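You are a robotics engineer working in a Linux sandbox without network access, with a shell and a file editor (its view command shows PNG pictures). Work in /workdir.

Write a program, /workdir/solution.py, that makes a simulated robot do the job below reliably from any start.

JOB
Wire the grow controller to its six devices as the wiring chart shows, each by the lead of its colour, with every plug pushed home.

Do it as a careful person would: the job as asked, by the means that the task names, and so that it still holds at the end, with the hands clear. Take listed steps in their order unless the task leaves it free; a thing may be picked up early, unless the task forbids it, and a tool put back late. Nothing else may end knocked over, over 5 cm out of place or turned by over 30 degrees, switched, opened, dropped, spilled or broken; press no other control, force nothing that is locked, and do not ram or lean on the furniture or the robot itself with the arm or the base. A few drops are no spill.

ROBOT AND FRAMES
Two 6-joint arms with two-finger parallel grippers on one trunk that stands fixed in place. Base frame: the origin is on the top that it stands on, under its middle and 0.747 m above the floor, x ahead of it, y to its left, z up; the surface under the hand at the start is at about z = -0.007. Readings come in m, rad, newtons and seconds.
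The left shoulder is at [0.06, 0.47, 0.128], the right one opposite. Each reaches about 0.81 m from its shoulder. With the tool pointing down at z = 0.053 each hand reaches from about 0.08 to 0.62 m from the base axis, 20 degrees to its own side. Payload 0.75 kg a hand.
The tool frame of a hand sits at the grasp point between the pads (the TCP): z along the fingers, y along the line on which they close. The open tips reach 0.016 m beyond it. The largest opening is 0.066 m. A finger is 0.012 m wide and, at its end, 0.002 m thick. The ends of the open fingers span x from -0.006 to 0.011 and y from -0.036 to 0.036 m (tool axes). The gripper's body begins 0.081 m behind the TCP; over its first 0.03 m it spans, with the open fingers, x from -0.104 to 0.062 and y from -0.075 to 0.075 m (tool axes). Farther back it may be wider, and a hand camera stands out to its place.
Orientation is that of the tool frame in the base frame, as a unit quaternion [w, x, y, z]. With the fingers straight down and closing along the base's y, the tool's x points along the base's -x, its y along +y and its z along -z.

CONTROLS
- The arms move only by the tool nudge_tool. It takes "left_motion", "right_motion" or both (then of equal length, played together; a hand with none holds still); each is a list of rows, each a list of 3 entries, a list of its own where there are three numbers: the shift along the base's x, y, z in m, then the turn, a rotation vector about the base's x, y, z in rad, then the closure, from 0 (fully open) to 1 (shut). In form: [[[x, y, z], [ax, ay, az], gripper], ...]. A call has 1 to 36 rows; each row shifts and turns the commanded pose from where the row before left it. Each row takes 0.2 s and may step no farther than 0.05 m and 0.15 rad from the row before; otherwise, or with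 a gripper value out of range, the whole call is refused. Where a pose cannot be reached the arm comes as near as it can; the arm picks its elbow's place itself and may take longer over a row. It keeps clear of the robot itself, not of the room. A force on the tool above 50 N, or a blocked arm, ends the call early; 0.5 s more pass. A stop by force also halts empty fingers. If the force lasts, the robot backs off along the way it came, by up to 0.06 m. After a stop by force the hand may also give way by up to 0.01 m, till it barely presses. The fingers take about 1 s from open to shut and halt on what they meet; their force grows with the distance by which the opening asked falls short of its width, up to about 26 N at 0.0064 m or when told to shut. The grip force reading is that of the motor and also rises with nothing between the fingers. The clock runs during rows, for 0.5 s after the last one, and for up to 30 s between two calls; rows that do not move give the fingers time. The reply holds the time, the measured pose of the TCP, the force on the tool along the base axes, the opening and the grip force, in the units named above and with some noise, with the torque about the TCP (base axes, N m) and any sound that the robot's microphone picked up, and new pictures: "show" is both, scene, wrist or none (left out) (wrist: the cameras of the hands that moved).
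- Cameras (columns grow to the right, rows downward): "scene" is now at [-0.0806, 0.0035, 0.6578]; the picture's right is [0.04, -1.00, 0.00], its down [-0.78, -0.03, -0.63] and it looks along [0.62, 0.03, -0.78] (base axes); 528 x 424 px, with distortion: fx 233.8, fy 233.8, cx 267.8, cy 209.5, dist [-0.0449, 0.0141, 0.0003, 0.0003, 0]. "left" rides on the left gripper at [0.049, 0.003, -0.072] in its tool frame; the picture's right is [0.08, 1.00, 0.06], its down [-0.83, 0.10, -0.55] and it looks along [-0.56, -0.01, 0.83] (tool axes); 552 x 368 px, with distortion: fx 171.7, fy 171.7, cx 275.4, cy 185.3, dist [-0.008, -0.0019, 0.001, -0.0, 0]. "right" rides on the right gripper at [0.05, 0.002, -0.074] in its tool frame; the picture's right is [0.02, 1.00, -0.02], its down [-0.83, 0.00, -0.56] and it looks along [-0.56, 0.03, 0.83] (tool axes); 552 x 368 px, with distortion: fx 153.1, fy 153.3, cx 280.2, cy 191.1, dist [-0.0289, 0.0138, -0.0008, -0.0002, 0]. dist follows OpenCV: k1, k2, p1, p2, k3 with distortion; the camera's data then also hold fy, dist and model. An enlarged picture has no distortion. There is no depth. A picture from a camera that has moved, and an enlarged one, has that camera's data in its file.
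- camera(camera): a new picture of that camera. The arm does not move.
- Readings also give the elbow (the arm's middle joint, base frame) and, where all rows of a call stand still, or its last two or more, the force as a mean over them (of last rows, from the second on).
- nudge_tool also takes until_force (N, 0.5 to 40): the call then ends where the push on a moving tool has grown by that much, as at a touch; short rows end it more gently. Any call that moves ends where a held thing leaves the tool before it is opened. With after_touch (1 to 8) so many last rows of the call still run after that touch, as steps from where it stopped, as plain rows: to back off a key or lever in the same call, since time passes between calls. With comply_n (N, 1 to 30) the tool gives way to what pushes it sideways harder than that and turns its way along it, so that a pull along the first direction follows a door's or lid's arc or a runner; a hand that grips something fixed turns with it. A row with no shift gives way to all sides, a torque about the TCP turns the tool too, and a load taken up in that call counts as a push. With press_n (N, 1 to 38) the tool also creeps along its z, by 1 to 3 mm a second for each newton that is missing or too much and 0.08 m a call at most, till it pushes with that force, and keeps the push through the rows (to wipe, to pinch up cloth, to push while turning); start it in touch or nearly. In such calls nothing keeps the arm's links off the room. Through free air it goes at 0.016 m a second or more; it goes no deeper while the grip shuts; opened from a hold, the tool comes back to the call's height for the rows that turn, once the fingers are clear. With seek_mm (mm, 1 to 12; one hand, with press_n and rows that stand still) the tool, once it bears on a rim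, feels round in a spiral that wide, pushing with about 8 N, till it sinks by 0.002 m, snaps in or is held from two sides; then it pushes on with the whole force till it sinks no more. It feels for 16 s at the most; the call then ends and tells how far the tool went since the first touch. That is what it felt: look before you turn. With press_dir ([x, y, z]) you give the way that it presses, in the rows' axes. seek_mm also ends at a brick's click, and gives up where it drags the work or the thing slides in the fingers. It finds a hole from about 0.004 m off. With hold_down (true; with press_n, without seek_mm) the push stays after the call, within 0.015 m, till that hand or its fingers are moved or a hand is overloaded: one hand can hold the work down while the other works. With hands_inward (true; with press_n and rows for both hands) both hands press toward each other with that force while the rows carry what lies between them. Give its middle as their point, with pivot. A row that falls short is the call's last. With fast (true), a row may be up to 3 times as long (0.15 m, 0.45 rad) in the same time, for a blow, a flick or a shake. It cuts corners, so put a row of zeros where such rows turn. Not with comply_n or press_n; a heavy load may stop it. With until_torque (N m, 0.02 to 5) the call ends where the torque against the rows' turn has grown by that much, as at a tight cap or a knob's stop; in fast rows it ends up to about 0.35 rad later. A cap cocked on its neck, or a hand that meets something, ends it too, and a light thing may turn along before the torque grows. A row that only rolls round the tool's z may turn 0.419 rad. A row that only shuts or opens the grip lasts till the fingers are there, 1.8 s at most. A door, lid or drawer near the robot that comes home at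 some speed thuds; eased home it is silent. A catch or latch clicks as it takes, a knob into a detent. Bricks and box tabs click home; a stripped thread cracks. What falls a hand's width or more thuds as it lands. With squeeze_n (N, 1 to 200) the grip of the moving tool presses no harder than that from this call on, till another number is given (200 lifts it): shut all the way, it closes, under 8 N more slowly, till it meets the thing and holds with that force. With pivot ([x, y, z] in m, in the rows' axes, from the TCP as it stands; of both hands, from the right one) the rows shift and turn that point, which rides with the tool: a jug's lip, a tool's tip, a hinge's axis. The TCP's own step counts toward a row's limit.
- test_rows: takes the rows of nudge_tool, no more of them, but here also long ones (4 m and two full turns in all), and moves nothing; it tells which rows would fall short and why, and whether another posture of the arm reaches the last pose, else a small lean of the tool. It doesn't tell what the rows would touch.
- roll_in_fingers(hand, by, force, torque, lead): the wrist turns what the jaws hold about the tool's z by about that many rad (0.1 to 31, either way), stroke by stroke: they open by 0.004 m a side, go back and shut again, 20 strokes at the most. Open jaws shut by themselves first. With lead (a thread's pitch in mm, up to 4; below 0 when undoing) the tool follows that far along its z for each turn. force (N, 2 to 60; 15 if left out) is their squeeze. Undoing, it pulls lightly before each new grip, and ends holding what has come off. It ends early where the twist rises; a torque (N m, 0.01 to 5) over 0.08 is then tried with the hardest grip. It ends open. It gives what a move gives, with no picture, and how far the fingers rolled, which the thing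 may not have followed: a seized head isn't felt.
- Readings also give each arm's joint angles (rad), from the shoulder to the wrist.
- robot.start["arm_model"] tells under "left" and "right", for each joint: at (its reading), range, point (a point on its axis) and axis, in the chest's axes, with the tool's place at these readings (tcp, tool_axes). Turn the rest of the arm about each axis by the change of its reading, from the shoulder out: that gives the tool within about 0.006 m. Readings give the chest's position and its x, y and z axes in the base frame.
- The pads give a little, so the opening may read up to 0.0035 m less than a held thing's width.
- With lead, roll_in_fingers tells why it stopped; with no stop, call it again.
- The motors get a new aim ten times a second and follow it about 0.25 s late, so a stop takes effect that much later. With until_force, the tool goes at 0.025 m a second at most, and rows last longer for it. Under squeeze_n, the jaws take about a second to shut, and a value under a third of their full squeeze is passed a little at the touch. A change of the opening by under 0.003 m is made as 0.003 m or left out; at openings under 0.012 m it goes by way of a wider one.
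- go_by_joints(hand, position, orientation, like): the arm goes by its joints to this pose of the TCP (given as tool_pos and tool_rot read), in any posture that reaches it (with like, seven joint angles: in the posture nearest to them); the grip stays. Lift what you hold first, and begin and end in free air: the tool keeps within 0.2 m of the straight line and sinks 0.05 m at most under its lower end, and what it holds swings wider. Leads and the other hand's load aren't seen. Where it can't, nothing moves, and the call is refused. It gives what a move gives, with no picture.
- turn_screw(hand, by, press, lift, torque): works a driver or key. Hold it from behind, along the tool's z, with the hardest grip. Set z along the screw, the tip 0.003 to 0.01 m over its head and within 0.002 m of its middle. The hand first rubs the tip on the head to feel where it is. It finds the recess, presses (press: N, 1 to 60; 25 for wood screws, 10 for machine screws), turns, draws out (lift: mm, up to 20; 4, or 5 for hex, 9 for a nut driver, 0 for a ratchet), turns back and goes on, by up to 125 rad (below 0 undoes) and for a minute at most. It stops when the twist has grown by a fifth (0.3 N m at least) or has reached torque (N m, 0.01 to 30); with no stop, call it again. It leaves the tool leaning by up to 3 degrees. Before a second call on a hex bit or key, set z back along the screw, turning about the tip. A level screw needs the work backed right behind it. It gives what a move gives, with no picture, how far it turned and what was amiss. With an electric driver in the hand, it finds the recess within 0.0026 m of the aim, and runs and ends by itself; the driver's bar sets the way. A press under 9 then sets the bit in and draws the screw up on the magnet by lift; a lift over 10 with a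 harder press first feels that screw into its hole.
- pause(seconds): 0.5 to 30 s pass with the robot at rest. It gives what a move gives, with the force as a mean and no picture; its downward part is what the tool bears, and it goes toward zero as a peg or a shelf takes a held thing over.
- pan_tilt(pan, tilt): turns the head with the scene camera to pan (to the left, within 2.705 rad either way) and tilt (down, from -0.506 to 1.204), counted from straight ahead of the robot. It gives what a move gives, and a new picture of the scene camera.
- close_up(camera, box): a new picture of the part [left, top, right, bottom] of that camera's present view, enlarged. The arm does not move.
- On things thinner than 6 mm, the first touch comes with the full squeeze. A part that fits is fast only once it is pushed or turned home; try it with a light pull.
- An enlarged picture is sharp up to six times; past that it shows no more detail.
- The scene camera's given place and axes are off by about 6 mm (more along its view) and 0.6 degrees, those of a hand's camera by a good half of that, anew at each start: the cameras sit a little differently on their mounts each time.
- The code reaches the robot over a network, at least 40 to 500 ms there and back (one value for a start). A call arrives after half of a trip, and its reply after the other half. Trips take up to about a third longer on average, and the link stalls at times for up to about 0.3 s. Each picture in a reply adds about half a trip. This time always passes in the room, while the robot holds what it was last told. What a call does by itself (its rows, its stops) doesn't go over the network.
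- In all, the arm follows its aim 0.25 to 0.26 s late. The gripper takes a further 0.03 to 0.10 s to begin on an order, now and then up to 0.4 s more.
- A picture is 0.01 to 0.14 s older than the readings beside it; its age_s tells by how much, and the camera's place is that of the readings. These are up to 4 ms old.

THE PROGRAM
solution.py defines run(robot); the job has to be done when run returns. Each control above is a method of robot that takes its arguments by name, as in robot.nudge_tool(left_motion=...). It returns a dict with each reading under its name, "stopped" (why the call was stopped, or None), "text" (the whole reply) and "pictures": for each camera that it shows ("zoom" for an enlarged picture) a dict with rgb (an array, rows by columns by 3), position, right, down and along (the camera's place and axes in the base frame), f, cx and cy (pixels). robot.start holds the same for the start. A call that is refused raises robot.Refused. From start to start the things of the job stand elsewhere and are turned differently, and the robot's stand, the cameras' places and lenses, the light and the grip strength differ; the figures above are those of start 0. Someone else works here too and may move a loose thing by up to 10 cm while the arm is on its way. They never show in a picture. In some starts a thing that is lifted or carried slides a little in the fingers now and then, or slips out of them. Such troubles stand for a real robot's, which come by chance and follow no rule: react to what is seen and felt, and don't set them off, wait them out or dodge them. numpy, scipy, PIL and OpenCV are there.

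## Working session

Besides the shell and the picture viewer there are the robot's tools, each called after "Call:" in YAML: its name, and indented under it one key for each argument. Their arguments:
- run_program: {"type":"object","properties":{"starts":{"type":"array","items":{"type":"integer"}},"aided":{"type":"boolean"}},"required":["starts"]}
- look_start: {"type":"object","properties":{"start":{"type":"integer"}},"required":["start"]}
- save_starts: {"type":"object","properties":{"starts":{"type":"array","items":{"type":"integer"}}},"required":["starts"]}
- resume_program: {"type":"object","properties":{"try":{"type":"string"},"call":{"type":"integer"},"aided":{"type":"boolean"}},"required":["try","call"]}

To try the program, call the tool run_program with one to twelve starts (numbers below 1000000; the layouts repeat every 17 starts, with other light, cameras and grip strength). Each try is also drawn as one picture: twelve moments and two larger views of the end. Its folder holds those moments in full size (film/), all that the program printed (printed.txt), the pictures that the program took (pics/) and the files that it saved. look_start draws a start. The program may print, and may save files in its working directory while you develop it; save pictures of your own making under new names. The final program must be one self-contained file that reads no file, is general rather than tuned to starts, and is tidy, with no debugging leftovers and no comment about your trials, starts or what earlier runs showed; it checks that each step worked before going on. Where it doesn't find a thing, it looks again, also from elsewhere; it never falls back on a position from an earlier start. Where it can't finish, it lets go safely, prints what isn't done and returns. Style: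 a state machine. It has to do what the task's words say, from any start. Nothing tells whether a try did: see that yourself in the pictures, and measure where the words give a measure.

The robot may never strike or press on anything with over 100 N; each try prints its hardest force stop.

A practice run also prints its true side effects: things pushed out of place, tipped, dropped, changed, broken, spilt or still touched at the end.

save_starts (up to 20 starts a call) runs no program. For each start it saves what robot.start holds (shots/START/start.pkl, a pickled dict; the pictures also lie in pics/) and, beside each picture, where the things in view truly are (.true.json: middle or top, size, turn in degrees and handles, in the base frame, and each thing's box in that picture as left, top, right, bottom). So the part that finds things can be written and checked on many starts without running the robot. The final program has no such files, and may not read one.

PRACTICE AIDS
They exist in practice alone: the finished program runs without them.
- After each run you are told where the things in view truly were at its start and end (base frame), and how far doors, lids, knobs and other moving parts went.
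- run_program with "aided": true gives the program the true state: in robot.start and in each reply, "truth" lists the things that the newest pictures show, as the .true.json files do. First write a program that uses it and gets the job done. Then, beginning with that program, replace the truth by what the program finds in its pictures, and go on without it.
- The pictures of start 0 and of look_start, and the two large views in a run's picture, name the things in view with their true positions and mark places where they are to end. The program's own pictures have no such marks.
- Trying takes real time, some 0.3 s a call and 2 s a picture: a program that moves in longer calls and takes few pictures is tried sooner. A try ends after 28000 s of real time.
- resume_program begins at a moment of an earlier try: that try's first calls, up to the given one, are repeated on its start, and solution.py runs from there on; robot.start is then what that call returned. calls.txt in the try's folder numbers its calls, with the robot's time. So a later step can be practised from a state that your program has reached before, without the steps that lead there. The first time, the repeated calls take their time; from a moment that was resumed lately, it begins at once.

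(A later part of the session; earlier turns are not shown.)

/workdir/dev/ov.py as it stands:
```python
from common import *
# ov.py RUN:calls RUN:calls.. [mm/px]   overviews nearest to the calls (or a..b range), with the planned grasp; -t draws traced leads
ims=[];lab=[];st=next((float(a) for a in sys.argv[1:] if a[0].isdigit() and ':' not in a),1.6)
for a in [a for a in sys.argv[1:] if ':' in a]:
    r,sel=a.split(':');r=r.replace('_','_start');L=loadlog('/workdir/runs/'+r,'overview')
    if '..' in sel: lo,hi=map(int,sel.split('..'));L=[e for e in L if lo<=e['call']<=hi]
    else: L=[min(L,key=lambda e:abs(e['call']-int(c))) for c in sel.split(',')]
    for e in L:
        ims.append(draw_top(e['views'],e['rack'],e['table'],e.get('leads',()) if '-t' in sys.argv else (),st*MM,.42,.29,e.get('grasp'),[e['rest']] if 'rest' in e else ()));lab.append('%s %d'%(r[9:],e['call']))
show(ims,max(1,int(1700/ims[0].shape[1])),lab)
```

```bash
cd /workdir && cat src/50_plugs.py src/55_leads.py
```

```text
# ---------------------------------------------------------------- plugs and leads in pictures

BODY_RADIUS, BODY_HALF = 0.007, 0.013
RELIEF_END = 0.023                      # behind the body's middle
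PIN_LENGTHS = (0.014, 0.009)            # thin, thick
CABLE_RADIUS, CABLE_LENGTH = 0.0023, 0.33
CABLE_STEP = 0.005
LYING_DOUBT = np.array([3 * MM, 3 * MM, 0.01 * MM, 0.2, 0.001])
HELD_DOUBT = np.array([1.5 * MM, 0.3 * MM, 0.5 * MM, 0.015, 0.04])
SLIPPED_DOUBT = np.array([5 * MM, 0.7 * MM, 3 * MM, 0.05, 0.2])
RAISED_DOUBT = np.array([4 * MM, 3 * MM, 3 * MM, 0.2, 0.2])
SEATED_DOUBT = np.array([3 * MM, 0.3 * MM, 0.1 * MM, 0.01, 0.01])
HUES = {"red": (1.1, 0.0), "blue": (-0.35, 0.68), "yellow": (0.27, -1.0), "green": (-0.45, -0.4)}

# Points of a plug's outline: how far along it, how far from its axis, the angle round the
# axis from the line of sight, and the end of the body that they belong to.
OUTLINE = np.array(
    [(along, 0.985 * BODY_RADIUS, side, 0) for side in (-np.pi / 2, np.pi / 2)
     for along in np.linspace(-0.85, 0.85, 9) * BODY_HALF]
    + [(-RELIEF_END + ahead, 0.00286 + 0.128 * ahead, side, 0) for side in (-np.pi / 2, np.pi / 2)
       for ahead in np.linspace(0.0005, 0.0065, 5)]
    + [(0.955 * BODY_HALF, 0.97 * BODY_RADIUS, angle, 1) for angle in np.linspace(-1.2, 1.2, 12)]
    + [(-0.955 * BODY_HALF, 0.97 * BODY_RADIUS, side * angle, -1) for side in (-1, 1)
       for angle in np.linspace(0.7, 1.3, 4)])

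# Likewise the outer and the inner edge of the body's back, which is brighter than its sides.
BACK_RIM = np.array([(-0.95 * BODY_HALF, 0.0069, angle, 1) for angle in np.linspace(-1, 1, 12)])
RELIEF_FOOT = np.array([(-BODY_HALF, 0.0041, angle, 1) for angle in np.linspace(-1, 1, 6)])


@dataclass
class Plug:
    """The middle of a plug's body and the direction of its pin; or arrays of guesses at them."""

    colour: str
    scale: float
    middle: np.ndarray
    axis: np.ndarray
    score: float = 0.0

    @property
    def heading(self):
        return np.arctan2(self.axis[1], self.axis[0])

    def along(self, distance):
        return self.middle + distance * self.scale * self.axis

    def overlaps(self, middles):
        """Whether other plugs cannot have their middles there."""
        along = np.clip((middles - self.middle) @ self.axis, -BODY_HALF, BODY_HALF)
        return np.linalg.norm(middles - self.middle - along[..., None] * self.axis, axis=-1) < 0.011

    def propped(self, pitch):
        """The level plug as it lies when one of its ends is propped up."""
        up = unit(UP - self.axis[2] * self.axis)
        shift = abs(np.sin(pitch)) * up + 0.6 * min(np.sin(pitch), 0) * self.axis
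        return replace(self, middle=self.middle + BODY_HALF * shift,
                       axis=np.cos(pitch) * self.axis + np.sin(pitch) * up)

    def outline(self, eye, grow, points=OUTLINE):
        """Its outline as seen from eye, grown by a margin."""
        middle, axis = self.middle.reshape(-1, 1, 3), self.axis.reshape(-1, 1, 3)
        along, radius, angle, end = points.T[..., None]
        ahead = ((eye - middle) * axis).sum(-1, keepdims=True)
        toward = unit(eye - middle - ahead * axis)
        spoke = (np.sin(angle) * np.cross(axis, toward)
                 - np.sign(end * ahead) * np.cos(angle) * toward)
        return middle + (self.scale * along + grow * end) * axis + (self.scale * radius + grow) * spoke


def ramp(value, low, high):
    return np.clip((value - low) / (high - low), 0, 1)


def paint_maps(view, table):
    """For each lead's colour, how surely each pixel has it. table: points of bare table, mostly."""
    logs = np.log(blur(view.rgb, 0.8) + 8)
    tones = np.dstack([logs[..., ::2] - logs[..., 1:2], logs.mean(2)])
    tones -= np.median(view.sample(table[None], tones)[0], axis=0)
    hue, light = tones[..., :2], tones[..., 2]
    maps = {}
    for colour, pure in HUES.items():
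        share = hue @ pure / np.dot(pure, pure)
        aside = np.abs(hue @ [pure[1], -pure[0]]) / np.dot(pure, pure)
        maps[colour] = ramp(share - aside, 0.15, 0.55)
    pixel = view.pixel_at(table.mean(0))
    coarse = cv2.resize(light, None, fx=pixel / 0.003, fy=pixel / 0.003, interpolation=cv2.INTER_AREA)
    light = light - cv2.resize(ndimage.median_filter(coarse, 17), light.shape[::-1])
    neutral = ramp(np.linalg.norm(hue - 0.1, axis=2), 0.35, 0.2)
    maps["white"] = neutral * ramp(light, -0.3, 0.0) * ramp(hue.sum(2) + light, 0.1, 0.4)
    maps["black"] = neutral * ramp(light, 0.0, -0.2) * ramp(2 * hue.sum(2) - light, 0.2, 0.65)
    return {colour: image.astype(np.float32) for colour, image in maps.items()}


def bridged(maps, colour, pixel):
    """A colour's map, filled in where a cable of another colour runs across it."""
    others = np.max([paint for name, paint in maps.items() if name != colour], axis=0)
    closed = cv2.morphologyEx(maps[colour], cv2.MORPH_CLOSE, disc(4 * MM / pixel))
    return np.maximum(maps[colour], np.minimum(closed, cv2.dilate(others, disc(1 + 0.5 * MM / pixel))))


def edge_score(step, painted=1):
    """How well an outline lies on edges. step tells how paint and colour change across points."""
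    rise = step(OUTLINE)
    return (painted * rise[..., 0] + np.tanh(3 * np.linalg.norm(rise[..., 1:], axis=2))).mean(1) / 2


def close_score(step):
    """The same for a close view from behind, where the relief may stand before the body."""
    brighter = np.hstack([step(BACK_RIM), -step(RELIEF_FOOT)])[..., 1:].mean(2)
    return edge_score(step, OUTLINE[:, 0] > -BODY_HALF) + 0.3 * np.tanh(5 * brighter).mean(1)


def step_across(view, image, guesses, gap, points):
    inside, outside = (view.sample(guesses.outline(view.place, grow, points), image)
                       for grow in (-gap, gap))
    return inside - outside


def fit_plug(view, paint, plug, doubt, judge=edge_score):
    """The plug moved to where its outline fits the view.

    doubt: how far it may be off along its axis, sideways and upward, and in yaw and pitch.
    """
    side = unit(np.cross(UP, plug.axis))
    frame = np.array([plug.axis, side, np.cross(plug.axis, side)])
    pixel = view.pixel_at(plug.middle)
    layers = np.dstack([paint, np.log(view.rgb + 8.0)])
    draws = np.random.default_rng(0).normal(size=(500, 5))
    mean, spread = np.zeros(5), np.eye(5)
    for gap in np.geomspace(1.2 * MM, max(0.15 * MM, pixel), 9):
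        steps = mean + draws @ spread.T
        moves = steps * doubt
        guesses = replace(plug, middle=plug.middle + moves[:, :3] @ frame,
                          axis=unit(plug.axis + moves[:, 3:] @ frame[1:]))
        scores = judge(partial(step_across, view, blur(layers, 0.7 * gap / pixel), guesses, gap))
        scores = scores - 0.004 * (steps ** 2).sum(1)
        best = np.argsort(-scores)[:40]
        spread = np.linalg.cholesky(2 * np.cov(steps[best].T) + 1e-6 * np.eye(5))
        mean = steps[best].mean(0)
    return replace(plug, middle=guesses.middle[best].mean(0), axis=unit(guesses.axis[best].mean(0)),
                   score=scores[best[0]])


def likeliest(plugs):
    return max(plugs, key=lambda plug: plug.score)


class Sight:
    """What some views show of the leads. spots: the places where a lying plug's middle may be."""

    def __init__(self, views, spots, scale):
        margins = np.array([view.margin(spots) for view in views])
        self.spots, self.scale, self.parts = spots[margins.max(0) > 0], scale, []
        self.table = spots[0, 2] - BODY_RADIUS * scale
        for view, margin in zip(views, margins):
            own = spots[(margin > 0) & (margin == margins.max(0))]
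            if len(own):
                self.parts.append((view, paint_maps(view, own[::1 + len(own) // 5000]), own))

    def paint(self, points, colour):
        """How surely a lead shows at the points."""
        return np.max([view.values(points, maps[colour]) for view, maps, _ in self.parts], axis=0)

    def plugs(self, colour):
        """The plugs of a colour that lie on the table, the likeliest first."""
        axes = level(np.arange(0, 360, 12) * DEG)
        found = []
        for view, maps, spots in self.parts:
            pixel = view.pixel_at(spots.mean(0))
            paint = bridged(maps, colour, pixel)
            thick = view.values(spots, blur(paint, 2.5 * MM / pixel))
            spots = spots[np.argsort(-thick)[:np.clip(np.sum(thick > 0.7), 1, 1000)]]
            guesses = Plug(colour, self.scale, np.repeat(spots, len(axes), 0),
                           np.tile(axes, (len(spots), 1)))
            inside, outside = (view.sample(guesses.outline(view.place, grow), paint)
                               for grow in (-2 * MM, 2 * MM))
            scores = (inside * (1 - outside)).mean(1)
            for _ in range(4):
                best = scores.argmax()
                if scores[best] < 0.5:
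                    break
                plug = Plug(colour, self.scale, guesses.middle[best], guesses.axis[best])
                fitted = fit_plug(view, paint, plug, LYING_DOUBT)
                found.append(replace(fitted, score=(fitted.score + scores[best]) / 2))
                scores[plug.overlaps(guesses.middle)] = 0
        plugs = []
        for plug in sorted(found, key=lambda plug: -plug.score):
            if not any(better.overlaps(plug.middle) for better in plugs):
                plugs.append(plug)
        return plugs

    def fit(self, plug, doubt, judge=edge_score):
        view, maps, _ = max(self.parts, key=lambda part: part[0].margin(plug.middle))
        return fit_plug(view, maps[plug.colour], plug, doubt, judge)

    def find_again(self, expected, eye):
        """The plug that was seen from eye: on the table, or else resting on other leads; or None."""
        near = (plug for plug in self.plugs(expected.colour) if plug.axis @ expected.axis > 0.85
                and np.linalg.norm(plug.middle - expected.middle) < 0.01)
        lying = next(near, None) or self.fit(expected, LYING_DOUBT)
        ray = (eye - expected.middle) / (eye - expected.middle)[2]
        raised = likeliest(self.fit(replace(expected, middle=expected.middle + rise * ray), RAISED_DOUBT)
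                           for rise in (0.01, 0.02, 0.03, 0.04))
        if raised.middle[2] > expected.middle[2] + 9 * MM and raised.score > max(lying.score + 0.15, 0.62):
            return raised
        return lying if lying.score > 0.45 else None

    def find_held(self, taken):
        """The plug in the fingers, and whether it has slid from how it was taken off the table."""
        fit = partial(self.fit, judge=close_score)
        propped = likeliest(fit(taken.propped(pitch * DEG), HELD_DOUBT * [2, 1, 2, 1, 1])
                            for pitch in (8, -8, -16, -24))
        firm = likeliest([fit(taken, HELD_DOUBT), replace(propped, score=propped.score - 0.03)])
        loose = fit(fit(taken, SLIPPED_DOUBT), HELD_DOUBT)
        return (loose, True) if loose.score > firm.score + 0.12 else (firm, False)

    def stand_out(self, seated):
        """How far a plug stands out from where it is when seated, or None if it is not there."""
        if self.paint(np.linspace(seated.along(0.005), seated.along(-0.03), 20), seated.colour).mean() < 0.5:
            return None
        plug = self.fit(seated, SEATED_DOUBT)
        return (seated.middle - plug.middle) @ seated.axis if plug.score > 0.43 else None

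    def held_stand_out(self, seated):
        """The same for a plug that is still in the fingers."""
        plug = likeliest(self.fit(replace(seated, middle=seated.along(-out)), HELD_DOUBT * 1.5, close_score)
                         for out in (0.003, 0.007))
        return (seated.middle - plug.middle) @ seated.axis if plug.score > 0.45 else None

    def cable_shift(self, lead, point):
        """How far a lead's cable lies to the side of a point of its course, or None if it is gone."""
        piece = lead.course[np.linalg.norm(lead.course - point, axis=1) < 0.016]
        shifts = np.outer(np.linspace(-0.006, 0.006, 49), unit(np.cross(UP, piece[-1] - piece[0])))
        paint = ndimage.gaussian_filter1d(self.paint(piece + shifts[:, None], lead.colour).mean(1), 5)
        return shifts[paint.argmax()] if paint.max() > 0.4 else None

    def at_height(self, points, height):
        """Where the lines of sight through points pass a height over the table."""
        eye = self.parts[0][0].place
        part = (self.table + height - eye[2]) / (points[..., 2] - eye[2])
        return eye + (points - eye) * part[..., None]

    def follow(self, plug):
        """Follows a plug's cable step by step: its likeliest courses (x, y, heading), and costs."""
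        bends = np.linspace(-0.45, 0.45, 9)
        start = self.at_height(plug.along(-RELIEF_END), CABLE_RADIUS)
        courses, costs = np.array([[[*start[:2], plug.heading + np.pi]]]), np.zeros(1)
        while True:
            last = courses[:, -1:]
            headings = last[..., 2] + bends
            points = last * [1, 1, 0] + start * UP + CABLE_STEP * level(headings)
            across = level(headings + np.pi / 2) * CABLE_RADIUS / 2
            paint = self.paint(np.array([points - across, points + across]), plug.colour).mean(0)
            totals = (costs[:, None] + 1 - paint + 2 * bends ** 2).ravel()
            ends = np.dstack([points[..., :2], headings]).reshape(-1, 3)
            order = np.argsort(totals)
            cells = np.round(ends[order] / [0.003, 0.003, 0.25]) @ [1e6, 1e3, 1]
            kept = order[np.sort(np.unique(cells, return_index=True)[1])[:300]]
            courses = np.hstack([courses[kept // len(bends)], ends[kept, None]])
            costs = totals[kept]
            yield courses, costs

    def trace(self, plug, others):
        """The plug at the far end of a plug's cable, and the cable's course (x, y, heading).

        It is one of others, or else a hidden one with a score of zero.
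        """
        steps = round(CABLE_LENGTH / CABLE_STEP)
        stages = list(islice(self.follow(plug), round(1.25 * steps)))
        courses, costs = stages[steps]
        x, y, heading = courses[0, -1]
        middle = [x, y, self.table + BODY_RADIUS * self.scale] + RELIEF_END * level(heading)
        options = [(costs[0], Plug(plug.colour, self.scale, middle, level(heading)), courses[0])]
        for other in others:
            goal = self.at_height(other.along(-RELIEF_END), CABLE_RADIUS)
            for courses, costs in stages[round(0.85 * steps):]:
                misses = (np.linalg.norm(courses[:, -1, :2] - goal[:2], axis=1) / 0.002
                          + 8 * wrap(courses[:, -1, 2] - other.heading) ** 2)
                totals = costs + np.minimum(misses, 21) - 30 * other.score
                options.append((totals.min(), other, courses[totals.argmin()]))
        return min(options, key=lambda option: option[0])[1:]


@dataclass
class Lead:
    """A lead as it lies. Its plugs go to its sockets in this order, the left one first."""

    colour: str
    sockets: list
    plugs: list
    seated: list
    course: np.ndarray

    @property
    def loose_ends(self):
        return [end for end in (0, 1) if not self.seated[end]]

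    def course_from(self, end):
        return self.course[::-1] if end else self.course


def seated_plug(rack, colour, socket):
    middle = rack.sockets[socket] - BODY_HALF * rack.scale * rack.inward
    return Plug(colour, rack.scale, middle, rack.inward, 1.0)


def cable_heights(plugs, table, count):
    """How high a cable runs over the table, as it droops from plug to plug."""
    first, last = (plug.middle[2] - table - CABLE_RADIUS for plug in plugs)
    way = np.linspace(0, CABLE_LENGTH, count)
    droops = [rise * np.cos(np.pi / 2 * ramp(gone, 0, 0.8 * np.sqrt(rise))) ** 1.5
              for rise, gone in ((first, way), (last, way[::-1]))]
    taut = min(first, last) * ramp(np.linalg.norm(plugs[0].middle - plugs[1].middle), 0.2, 0.33)
    return CABLE_RADIUS + np.maximum(np.max(droops, axis=0), taut)


def foreseen_course(plugs, table):
    """The course that a cable will take between two plugs."""
    part = np.linspace(0, 1, 70)[:, None]
    first, last = (plug.along(-RELIEF_END) for plug in plugs)
    chord = first + part ** 3 * (10 - 15 * part + 6 * part ** 2) * (last - first)
    belly = -3 * part * (1 - part) * ((1 - part) * plugs[0].axis + part * plugs[1].axis)
    curves = chord + np.linspace(0, 0.25, 60)[:, None, None] * belly
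    lengths = np.linalg.norm(np.diff(curves, axis=1), axis=2).sum(1)
    curve = curves[np.abs(lengths - 0.97 * CABLE_LENGTH).argmin()]
    return np.c_[curve[:, :2], table + cable_heights(plugs, table, len(curve))]


def find_lead(sight, rack, colour, sockets, seated):
    """The lead of a colour, its plugs matched to its sockets so that it opens without a loop."""
    sockets = sorted(sockets, key=lambda socket: -rack.sockets[socket] @ rack.left)
    fixed = [socket in seated for socket in sockets]
    plugs = [seated_plug(rack, colour, socket) for socket in sockets if socket in seated]
    if not all(fixed):
        plugs += [plug for plug in sight.plugs(colour) if not any(
            home.overlaps(sight.at_height(plug.middle, SOCKET_HEIGHT)) for home in plugs)]
    if not plugs:
        return None
    span = CABLE_LENGTH + 2 * RELIEF_END
    other, course = sight.trace(
        plugs[0], [plug for plug in plugs[1:] if np.linalg.norm(plug.middle - plugs[0].middle) < span])
    plugs = [plugs[0], other]
    first, last = (wrap(plug.heading - rack.heading) for plug in plugs)
    from_left = fixed[0] if any(fixed) else course[-1, 2] - course[0, 2] + first - last > 0
    flat = course * [1, 1, 0] + (sight.table + CABLE_RADIUS) * UP
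    course = sight.at_height(flat, cable_heights(plugs, sight.table, len(course)))
    order = slice(None, None, 1 if from_left else -1)
    return Lead(colour, sockets, plugs[order], fixed, course[order])
```

```bash
cd /workdir && cat src/60_plan.py; cat dev/e_job.py
```

```text
# ---------------------------------------------------------------- planning

WORK_TILT = 20 * DEG
DETOUR = 2.0                            # the cost of laying a plug down and taking it anew
BURIED = 3.0                            # so cramped a plug is worth moving beforehand

# Ways to set the hand over a lead (turn, tilt, roll, in degrees) with their costs, the best first.
HAND_STYLES = [(0, 20, 0, 0.0), (0, 30, 0, 0.2), (0, 15, 0, 0.3)] + [
    (flip, 0, roll, 0.4 + flip / 180 + abs(roll) / 40)
    for flip in (0, 180) for roll in (0, 12, -12, 24, -24)]


@dataclass
class Grasp:
    """A pose of the tool with its tips on the table, round the point hold at one end of a lead.

    draw: for a hold on the cable, the shift that pulls the plug clear; None for one on the plug.
    direct: whether the plug can go into its socket as it is then held.
    """

    arm: Arm
    lead: Lead
    end: int
    hold: np.ndarray
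    place: np.ndarray
    axes: np.ndarray
    opening: float
    draw: np.ndarray
    cost: float
    direct: bool = False
    on_table: bool = True

    @property
    def plug(self):
        return self.lead.plugs[self.end]

    @property
    def socket(self):
        return self.lead.sockets[self.end]

    @property
    def kind(self):
        return self.lead.colour, self.draw is None

    def following(self, plug):
        """The same grasp for the plug as seen from close by."""
        swing = turn(UP * (plug.heading - self.plug.heading))
        plugs = [plug if end == self.end else other for end, other in enumerate(self.lead.plugs)]
        return replace(self, lead=replace(self.lead, plugs=plugs), axes=swing @ self.axes,
                       place=plug.middle + swing @ (self.place - self.plug.middle))

    def off_the_table(self, plug):
        """The like grasp, with the fingers wide and even, for a plug that is up in the air."""
        grasp = self.following(plug)
        return replace(grasp, place=plug.middle + grasp.axes @ (0.9 * BODY_RADIUS * UP - FINGER_END),
                       opening=2 * BODY_RADIUS + 0.01, direct=False, on_table=False)


class Planner:
    """Works out the next move from how the leads lie. Obstacles are rows of (x, y, radius)."""

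    def __init__(self, arms, rack, sight, leads, fruitless):
        self.arms, self.rack, self.sight, self.table = arms, rack, sight, sight.table
        self.leads, self.fruitless = leads, fruitless

    def tried_before(self, kind, points):
        """How often grasps of a kind about these points have not led to a seated plug."""
        return sum(np.exp(-np.linalg.norm(points - grasp.hold, axis=-1) / 0.015)
                   for grasp in self.fruitless if grasp.kind == kind)

    def cable_discs(self, course):
        """Where a cable hangs in the air its place is less sure, so it counts as wider."""
        return np.c_[course[:, :2], CABLE_RADIUS + 0.2 * (course[:, 2] - self.table)]

    def plug_discs(self, plug):
        radius = 4.5 * MM if plug.middle[2] < self.table + 0.02 else 0.012
        return np.array([[*plug.along(along)[:2], radius] for along in np.linspace(-0.018, 0.018, 9)])

    def other_leads(self, lead):
        discs = [[(0, 0, POLE_RADIUS)]]
        for other in self.leads:
            if other.colour != lead.colour:
                discs += [self.cable_discs(other.course), *map(self.plug_discs, other.plugs)]
        return np.vstack(discs)

    def obstacles(self, lead, end, clear):
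        """All but one plug of a lead and the points clear of its cable, counted from that end."""
        return np.vstack([self.other_leads(lead), self.plug_discs(lead.plugs[1 - end]),
                          self.cable_discs(np.delete(lead.course_from(end), clear, axis=0))])

    def when_wired(self, lead):
        """What a lead will cover once both of its plugs are home."""
        plugs = [seated_plug(self.rack, lead.colour, socket) for socket in lead.sockets]
        cable = self.cable_discs(foreseen_course(plugs, self.table)) + [0, 0, 5 * MM]
        return np.vstack([cable, *map(self.plug_discs, plugs)])

    def finger_room(self, discs, point, heading, radius):
        """How far left and right of a hold the fingers best come down, and how cramped they are."""
        along, aside = turn(-UP * heading)[:2, :2] @ (discs[:, :2] - point[:2]).T
        beyond = np.maximum(np.abs(along) - 6 * MM, 0)
        gaps = np.arange(1, 6) * MM
        reaches, total = [], 0.0
        for side in (1, -1):
            outer = radius + gaps[:, None] + 2 * MM
            room = np.hypot(beyond, side * aside - np.clip(side * aside, 0, outer)) - discs[:, 2]
            corner = self.rack.local(point + outer * level(heading + side * np.pi / 2))[:, 0]
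            room = np.minimum(room.min(1), -corner - BOARD_LIP - 4 * MM)
            costs = (np.minimum(room - 3 * MM, 0) / (3 * MM)) ** 2 + (gaps / gaps[-1] - 1) ** 2
            reaches.append(radius + gaps[costs.argmin()])
            total += costs.min()
        return reaches, total

    def holds(self, lead, end):
        """Where an end may be taken: by the plug's body, or by the cable to pull the plug clear."""
        plug, course = lead.plugs[end], lead.course_from(end)
        if plug.score:
            discs = self.obstacles(lead, end, slice(0, 5))
            for along in (-0.001, -0.006, 0.004):
                yield plug.along(along), plug.heading, discs, None, abs(along) / 0.015
        others = self.other_leads(lead)
        for step in range(1, len(course) // 2, 2):
            back = unit((course[step + 1] - course[step - 1]) * [1, 1, 0])
            track = course[step] + np.outer(np.arange(0, min(RELIEF_END + step * CABLE_STEP, 0.1), 0.003), back)
            if lead.seated[1 - end]:
                tether = 0.9 * (len(course) - 1 - step) * CABLE_STEP
                track = track[np.logical_and.accumulate(np.linalg.norm(track - course[-1], axis=1) < tether)]
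            if len(track) < 7:
                continue
            draw, ploughs = track[-1] - track[0], room_round(track, others).min() < 4 * MM
            discs = self.obstacles(lead, end, slice(max(step - 4, 0), step + 5))
            yield (course[step], np.arctan2(-back[1], -back[0]), discs, draw,
                   DETOUR + 1 + step / 12 + 4 * ploughs)

    def serves(self, arm, socket):
        """Whether an arm reaches a socket with ease, or else better than the other one."""
        def elbow(some_arm):
            joints = some_arm.joints_for(place, hand_axes(self.rack.heading, WORK_TILT))
            return -np.inf if joints is None else joints[2] + some_arm.error[2]

        place = self.rack.sockets[socket] - BODY_HALF * self.rack.inward + 0.008 * UP
        return elbow(arm) >= min(0.7, max(map(elbow, self.arms)))

    def is_direct(self, grasp):
        there = grasp.following(seated_plug(self.rack, grasp.lead.colour, grasp.socket))
        return (there.axes[:, 2] @ self.rack.inward > 0.2 and self.serves(grasp.arm, grasp.socket)
                and reachable(grasp.arm, self.rack, there.place, there.axes, MM))

    def best_grasp(self, lead, end):
        """The cheapest way to take an end of a lead, or None."""
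        best = None
        for hold, heading, discs, draw, cost in self.holds(lead, end):
            radius = BODY_RADIUS * self.rack.scale if draw is None else CABLE_RADIUS + 2 * MM
            (left, right), cramped = self.finger_room(discs, hold, heading, radius)
            cost += cramped + 2 * self.tried_before((lead.colour, draw is None), hold)
            between = hold + level(heading + np.pi / 2) * (left - right) / 2
            for arm, (flip, tilt, roll, style_cost) in product(self.arms, HAND_STYLES):
                if best and cost + style_cost >= best.cost:
                    continue
                axes = hand_axes(heading + flip * DEG, tilt * DEG, roll * DEG)
                corner = np.abs(axes[2, :2]) @ [0.005, (left + right) / 2 + 0.002]
                depth = (hold[2] - corner - self.table) / -axes[2, 2]
                place = between + axes @ (depth * UP - FINGER_END)
                places = [place] if draw is None else [place, place + draw]
                if corner > radius - (1.5 if draw is None else 2.5) * MM or not all(
                        reachable(arm, self.rack, spot, axes, 0.005) for spot in places):
                    continue
                grasp = Grasp(arm, lead, end, hold, place, axes, left + right, draw, cost + style_cost)
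                if draw is None:
                    grasp.direct = self.is_direct(grasp)
                    grasp.cost += 0 if grasp.direct else DETOUR
                if best is None or grasp.cost < best.cost:
                    best = grasp
        return best

    def grasp_in_socket(self, lead, socket, stand_out):
        """The grasp for a plug that is in its socket but not home."""
        end, axes = lead.sockets.index(socket), hand_axes(self.rack.heading, WORK_TILT)
        arm, plug = next(arm for arm in self.arms if self.serves(arm, socket)), lead.plugs[end]
        grasp = Grasp(arm, lead, end, plug.middle, plug.middle, axes, 0.0, None, 0.0)
        return grasp.off_the_table(replace(plug, middle=plug.middle - stand_out * plug.axis))

    def covered(self, lead):
        """How cramped each loose end of the other leads will be once a lead is wired."""
        discs = self.when_wired(lead)
        return {(other.colour, end): self.finger_room(discs, other.plugs[end].middle,
                                                      other.plugs[end].heading, BODY_RADIUS)[1]
                for other in self.leads if other is not lead for end in other.loose_ends}

    def lies_under(self, lead, other):
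        fine = ndimage.zoom(lead.course, (4, 1), order=1)
        crossing = fine[cdist(fine, other.course).min(1) < 5 * MM]
        hidden = self.sight.paint(crossing, other.colour) - self.sight.paint(crossing, lead.colour)
        return hidden.max(initial=0) > 0.5

    def order(self, leads, setbacks):
        """The order of wiring that buries the fewest loose plugs and drags the fewest leads."""
        covered = {lead.colour: self.covered(lead) for lead in leads}
        under = {(a.colour, b.colour): self.lies_under(a, b) for a, b in permutations(leads, 2)}

        def harm(order):
            total = 0.0
            for rank, lead in enumerate(order):
                total += rank * (20 * any(lead.seated) - 8 * (setbacks[lead.colour] // 3) ** 2)
                total += sum(0.8 * under[before.colour, lead.colour] for before in order[:rank])
                for end in lead.loose_ends:
                    worst = max((covered[before.colour][lead.colour, end] for before in order[:rank]),
                                default=0)
                    total += ramp(worst, 0, BURIED)
                total += 0.05 * (len(order) - rank) * sum(
                    covered[lead.colour][later.colour, end] > BURIED
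                    for later in order[rank + 1:] for end in later.loose_ends)
            return total

        return min(permutations(leads), key=harm)

    def crossing(self, lead, end, places):
        """By how much a plug at these places is on the wrong side of its partner."""
        apart = (places - lead.plugs[1 - end].middle) @ self.rack.left * (1 - 2 * end)
        return np.maximum(0.05 - apart, 0)

    def dragging(self, lead, end, places):
        """How far a plug at these places drags its partner."""
        return np.maximum(np.linalg.norm(places - lead.plugs[1 - end].middle, axis=-1) - 0.22, 0)

    def next_grasp(self, order, may_clear):
        """The next grasp, and whether its plug only has to get out of the first lead's way."""
        lead = order[0]
        covered = self.covered(lead)
        grasps = [self.best_grasp(other, end) for other in order[1:] for end in other.loose_ends
                  if may_clear and covered[other.colour, end] > BURIED]
        grasps = [grasp for grasp in grasps if grasp and grasp.draw is None and grasp.cost < 6]
        if grasps:
            return min(grasps, key=lambda grasp: grasp.cost), True

        def cost(grasp):
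            socket = self.rack.sockets[grasp.socket]
            return (grasp.cost + 150 * self.crossing(lead, grasp.end, socket)
                    + 20 * self.dragging(lead, grasp.end, socket))

        grasps = [self.best_grasp(lead, end) for end in lead.loose_ends]
        return min(filter(None, grasps), key=cost, default=None), False

    def resting_places(self, grasp, order):
        """Where a plug may be laid pointing at the rack, the best first: clear now and later."""
        lead, end, rack = grasp.lead, grasp.end, self.rack
        origin = np.r_[rack.centre[:2], self.table + BODY_RADIUS * rack.scale]
        spots = plane_grid(origin, -rack.inward, rack.left, (0.06, 0.26), (-0.44, 0.44), 0.006)
        spots = spots.reshape(-1, 3)
        earlier = order[:[other.colour for other in order].index(lead.colour)]
        discs = np.vstack([self.obstacles(lead, end, slice(0, 50)), footprints(self.arms),
                           *map(self.when_wired, earlier)])
        room = np.min([room_round(spots + along * rack.inward, discs) + spare
                       for along, spare in ((0.012, 0.003), (0, 0), (-0.014, 0.003), (-0.03, 0.012))], axis=0)
        costs = ((np.minimum(room - 0.028, 0) / 0.01) ** 2
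                 + 4 * np.linalg.norm(spots - grasp.plug.middle, axis=1)
                 + 3 * np.linalg.norm(spots - rack.sockets[grasp.socket], axis=1)
                 + 60 * self.crossing(lead, end, spots) + 2 * self.tried_before(grasp.kind, spots)
                 + (100 if any(lead.seated) else 20) * self.dragging(lead, end, spots))
        in_reach = np.any([within_easy_reach(arm, rack, spots) for arm in self.arms
                           if self.serves(arm, grasp.socket)], axis=0)
        costs += ~in_reach * (0.5 if earlier else 6.0)
        return spots[np.argsort(costs)]


# ---- instrumented job
VERBOSE=False
def f1(v): return '('+' '.join('%.1f'%x for x in np.ravel(v))+')'
def hstr(h): return 'held mid %s tilt %.1f yaw %.1f sc %.2f'%(f1(h.middle/MM),np.arctan2(h.axis[2],-h.axis[0])/DEG,h.axis[1]/DEG,h.score)
def gstr(j):
    g=j.grasp;l=j.rack.local(g.plug.middle)/MM
    return '%s %s%d>%d (%.0f %.0f) h%.0f c%.1f%s%s | off %.0f open %.0f tilt %.0f roll %.0f sc %.2f order %s'%(g.arm.side[0].upper(),j.colour[:3],g.end,g.socket,-l[0],l[1],wrap(g.plug.heading-j.rack.heading)/DEG,g.cost,' CLEAR'*j.only_clearing+' VIA'*(g.draw is None and not g.direct),'' if g.draw is None else ' DRAW',
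        (g.hold-g.plug.middle)@g.plug.axis/MM,g.opening/MM,np.arcsin(-g.axes[2,0])/DEG,np.arcsin(g.axes[2,1])/DEG,g.plug.score,','.join(l.colour[:3] for l in j.order))
def _ov(out,j): keep('overview',views=[p[0] for p in out.parts],rack=j.rack,table=j.table,seated=list(j.plugged),home=list(j.home),arms=[copy.copy(a) for a in j.arms],setbacks=dict(j.setbacks));KEEP['ov']=LOG[-1]
wrapf(Job,'look_over_table',_ov)
def _lh(out,j,arm,point,hw,*a):
    if j.grasp is None: dbg('SEARCH',arm.side,Spy.n);keep('search',view=out.parts[0][0]);return
    keep('snap',name='%s %s'%(STATE,j.colour),view=out.parts[0][0],arm=copy.copy(arm),rack=j.rack,table=j.table,held=j.held,plug=j.grasp.plug,socket=j.grasp.socket,seated=list(j.plugged),taken=j.taken,truth=[t for t in Spy.truth if j.colour in t['name']]);KEEP['snap']=LOG[-1]
wrapf(Job,'look_from_hand',_lh)
_see=Job.see_held
def _sh(j):
    h=j.held
    try: return _see(j)
    finally:
        if j.held is not h: KEEP['snap']['fit']=j.held;dbg('   ',hstr(j.held),'w %.1f'%(j.arm.opening/MM),'tip',f1(j.tip_from_socket()/MM))
Job.see_held=_sh
def _fit(out,s,plug,doubt,*a,**k):
    if STATE=='grip_behind': dbg('    in socket: out %.1f sc %.2f'%(-(out.along(BODY_HALF)-JOB.rack.sockets[JOB.grasp.socket])@JOB.rack.inward/MM,out.score));KEEP['snap']['found']=max([out,KEEP['snap'].get('found',out)],key=lambda p:p.score)
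wrapf(Sight,'fit',_fit)
wrapf(Job,'move_tip',lambda o,j,offs,**k:STATE in('enter','grip_behind') and dbg('    to',f1(np.array(offs[-1])/MM),'tip',f1(j.tip_from_socket()/MM)))
_push=Job.push
def _pu(j,f,lean=None):
    slack=False;out=_push(j,f,lean)
    a=turn_between(j.level_hold(),j.arm.pose[1])@j.rack.axes/DEG
    dbg('    push','%.0f'%f,'tip',f1(j.tip_from_socket()/MM),'F %.0f'%np.linalg.norm(Spy.last[j.arm.side+'_wrist_force']),'w %.1f'%(j.arm.opening/MM),'ang',f1(a[1:]),'slack' if slack else 'rock' if isinstance(lean,np.ndarray) else '','snap'*('snap' in str(Spy.last.get('heard'))))
    keep('push',force=f,pose=j.arm.pose,socket=j.grasp.socket,rack=j.rack,tip=j.tip_from_socket());return out
Job.push=_pu
FORCE_BEHIND=True
_ph=Job.press_home
Job.press_home=lambda j:j.snap_in(straight(7),2*MM) if FORCE_BEHIND and (j.grasp.socket+int(j.head.view.f))%3==0 and not j.setbacks[j.colour] else _ph(j)
import copy
def main(robot):
    global STATE,JOB
    job,STATE=Job(robot),'survey';JOB=job;troubles=steps=0
    while STATE:
        was=STATE;n=Spy.n;before=set(job.home)
        try: STATE=getattr(job,STATE)();x=''
        except (Trouble,robot.Refused) as t: STATE=job.recover(STATE);x='TROUBLE %s'%str(t)[:150];troubles+=was!='press_home'
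        if was=='choose':
            if job.planner: KEEP['ov'].update(leads=job.planner.leads,grasp=job.grasp and replace(job.grasp,arm=None))
            if before-job.home: dbg('UNSEATED',before-job.home)
        if STATE in('approach','regrip'): x=gstr(job)
        if was=='approach' and not x: KEEP['snap']['found']=job.grasp.plug;x='moved %s sc %.2f'%(f1((job.grasp.plug.middle-KEEP['snap']['plug'].middle)@job.rack.axes/MM),job.grasp.plug.score)
        if was in('pick','draw'): x+=' w%.1f'%(job.arm.opening/MM-14*job.rack.scale*(was=='pick'))
        if was=='pick' and job.held: x+=' touch %.1f table %.1f '%((job.touches or [0])[-1]/MM,job.table/MM)+hstr(job.held)
        if was=='grip_behind': x+=' w%.1f'%(job.arm.opening/MM)
        if was=='lay_down' and not x: x=f1(job.rack.local(job.arm.pose[0])[:2]/MM*[-1,1]);KEEP['ov']['rest']=job.arm.pose[0]
        dbg('%d-%d %.0fs %s>%s'%(n+1,Spy.n,Spy.last['time'],was,STATE),x)
        steps+=1
        if STATE in('approach','regrip') and (troubles>=14 or Spy.n>900) or steps>500: break
    job.report();print('home',len(job.home),'troubles',troubles,'calls',Spy.n);dbg('HOME',len(job.home),'out',{k:round(v/MM,1) for k,v in sorted(job.plugged.items())})
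```

```bash
cd /workdir && python dev/sum.py 025_start50 -a | cut -c1-220; tail -30 runs/025_start50/log.txt | cut -c1-200
```

```text
== 025_start50 L16 HOME 11 calls 606 real 1850 sim 1097.5 picks 20 clear 3 snaps 11
54 L whi1>10 (50 47) h-14 c2.1 CLEAR VIA: w-1.2 lay(161 4)
71 L whi0>3 (51 86) h-14 c0.1 CLEAR: w-1.2 lay(196 89)
88 L red1>1 (150 99) h-15 c0.1: w-1.2.>~ 10N/8.1
117 L red0>6 (97 182) h41 c0.1: w-1.2.>..>..> 12N/7.3
160 L blu0>7 (96 -22) h8 c0.1: w-1.2..>...>~~ 14N/8.5
201 L blu1>0 (108 -28) h-63 c0.1: w-1.2...>..>~ 14N/8.6
241 R gre0>4 (38 -189) h-3 c0.1: w-1.2...> 14N/12.6
272 R gre1>11 (48 -243) h-29 c0.1: w-1.2.> !press_home@290 green plug has not snapped. grip_behind 17N/12.6! shove_home
309 R bla0>5 (52 -235) h-3 c0.1: w-0.8.> !press_home@326 black plug has not snapped. grip_behind 14N/8.3 shove_home
344 R bla1>9 (101 -257) h-57 c0.1: w-1.2...>.>.> 8N/6.1!
385 L whi1>10 (96 69) h-96 c2.1 VIA: w-1.2 lay(77 -2) !thud@397
402 L whi1>10 (162 28) h-115 c2.1 VIA: w-1.6 lay(128 -37)
419 L yel1>2 (122 256) h-5 c0.1: w-1.6...>.>..>...>...>~~~ 8N/6.8!
480 L whi1>10 (146 113) h171 c5.7 CLEAR VIA: w-1.2 lay(112 -42)
498 L yel0>8 (116 219) h62 c0.5: w-1.2...>.>..>~~ !press_home@533 yellow plug has not snappe> grip_behind 11N/5.9 shove_home
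550 R whi1>10 (129 -7) h7 c0.8: w-1.2..>.> 14N/12.2
586 TROUBLE the white lead is out of reach:
591 TROUBLE the white lead is out of reach:
596 TROUBLE the white lead is out of reach:
601 TROUBLE the white lead is out of reach:
606 :
    held mid (-2.8 -0.1 12.5) tilt 19.7 yaw -0.5 sc 0.61 w 11.9 tip (-16.4 -1.6 -3.3)
558-561 1059s carry>enter 
    to (-4.0 0.0 0.0) tip (-4.1 -1.1 -0.5)
    to (-4.0 0.0 0.0) tip (-3.6 0.3 0.3)
    to (3.0 0.0 0.0) tip (-1.0 1.3 -1.9)
    push 3 tip (-1.0 1.4 -1.8) F 17 w 11.9 ang (0.6 -0.2)  
    push 6 tip (-1.0 1.6 -1.9) F 14 w 11.9 ang (0.5 -0.3)  
    push 8 tip (-0.9 2.0 -2.2) F 18 w 11.9 ang (0.3 -0.2)  
    push 0 tip (-0.9 1.9 -2.2) F 2 w 11.9 ang (0.3 0.1)  
    to (-4.0 0.0 0.0) tip (-4.4 -0.2 -0.6)
    to (3.0 0.0 0.0) tip (-0.2 0.2 0.4)
    push 3 tip (-0.2 0.4 0.4) F 10 w 11.9 ang (0.3 -0.2)  
    push 6 tip (4.6 0.9 1.6) F 7 w 11.9 ang (-0.9 0.4)  
562-572 1084s enter>press_home 
    push 8 tip (6.4 1.0 1.7) F 25 w 11.9 ang (-0.8 0.6)  
    push 10 tip (7.5 1.0 1.5) F 29 w 11.9 ang (-0.7 0.6)  
    push 12 tip (9.2 0.9 1.7) F 31 w 11.9 ang (-0.8 0.4)  
  [576] heard: snap
    push 14 tip (12.2 1.4 1.7) F 32 w 11.9 ang (-1.0 0.7)  snap
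    push 12 tip (12.3 1.5 1.6) F 27 w 11.9 ang (-1.0 0.8)  
    push 0 tip (12.3 1.1 1.5) F 4 w 11.9 ang (-1.0 0.8)  
573-578 1091s press_home>let_go 
579-581 1098s let_go>choose 
582-586 1098s choose>choose TROUBLE the white lead is out of reach
587-591 1098s choose>choose TROUBLE the white lead is out of reach
592-596 1098s choose>choose TROUBLE the white lead is out of reach
597-601 1098s choose>choose TROUBLE the white lead is out of reach
602-606 1098s choose>None 
HOME 11 out {0: np.float64(-0.5), 1: np.float64(-0.2), 2: np.float64(0.5), 4: np.float64(-0.2), 5: np.float64(-0.4), 6: np.float64(-0.7), 7: np.float64(-0.5), 8: np.float64(0.4), 9: np.float64(1.0), 1
calls 606 real 1850 sim 1097.5
```

```bash
cd /workdir && python dev/ov.py 025_50:380..606 1.2 >/dev/null 2>&1; ls -la dev/m.png
```

```text
-rw-r--r-- 1 agent agent 2877998 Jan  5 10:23 dev/m.png
```

View /workdir/dev/m.png

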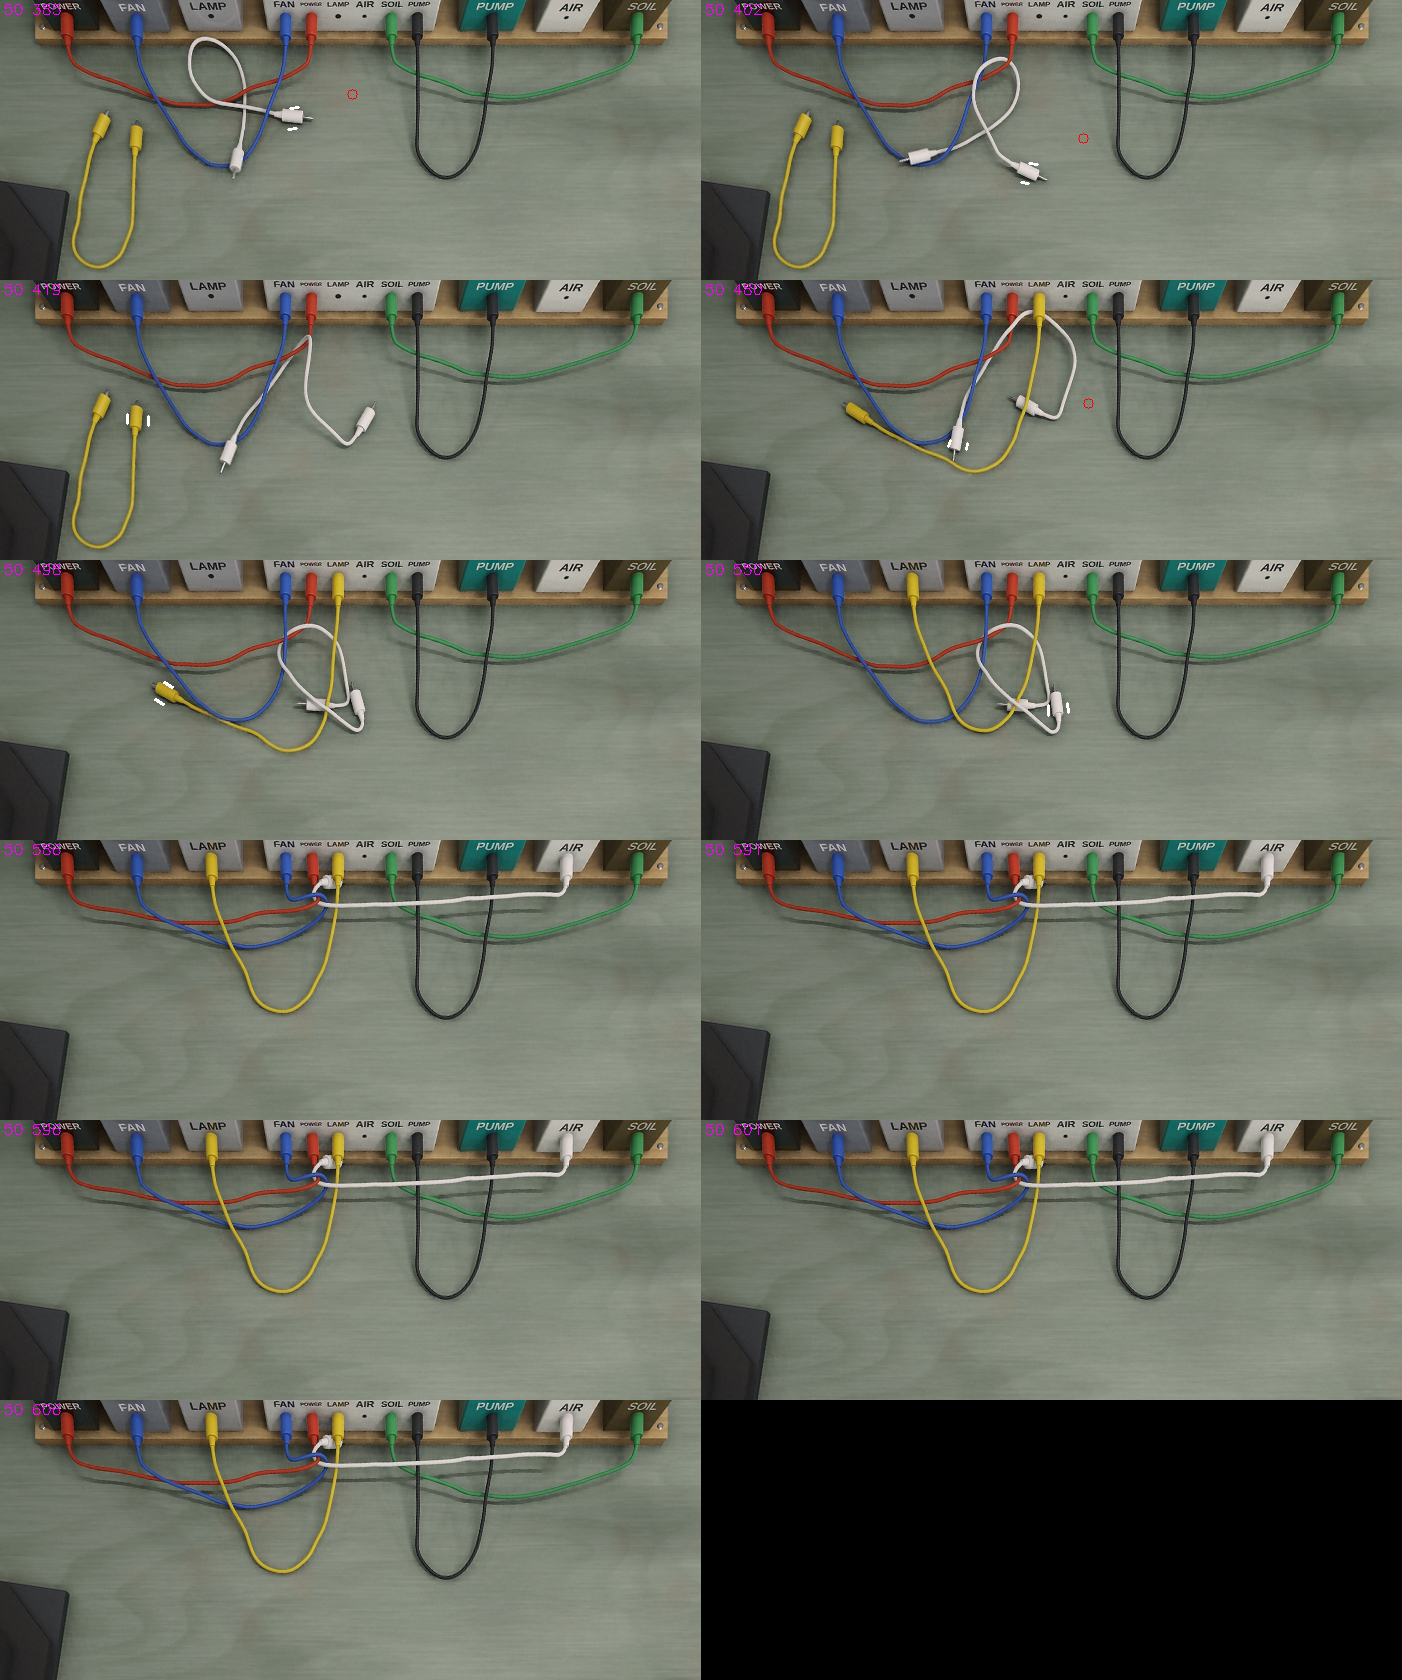

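```bash
cd /workdir && python dev/ov.py 025_50:50..245 1.2 >/dev/null 2>&1; ls -la dev/m.png
```

```text
-rw-r--r-- 1 agent agent 1942213 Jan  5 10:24 dev/m.png
```

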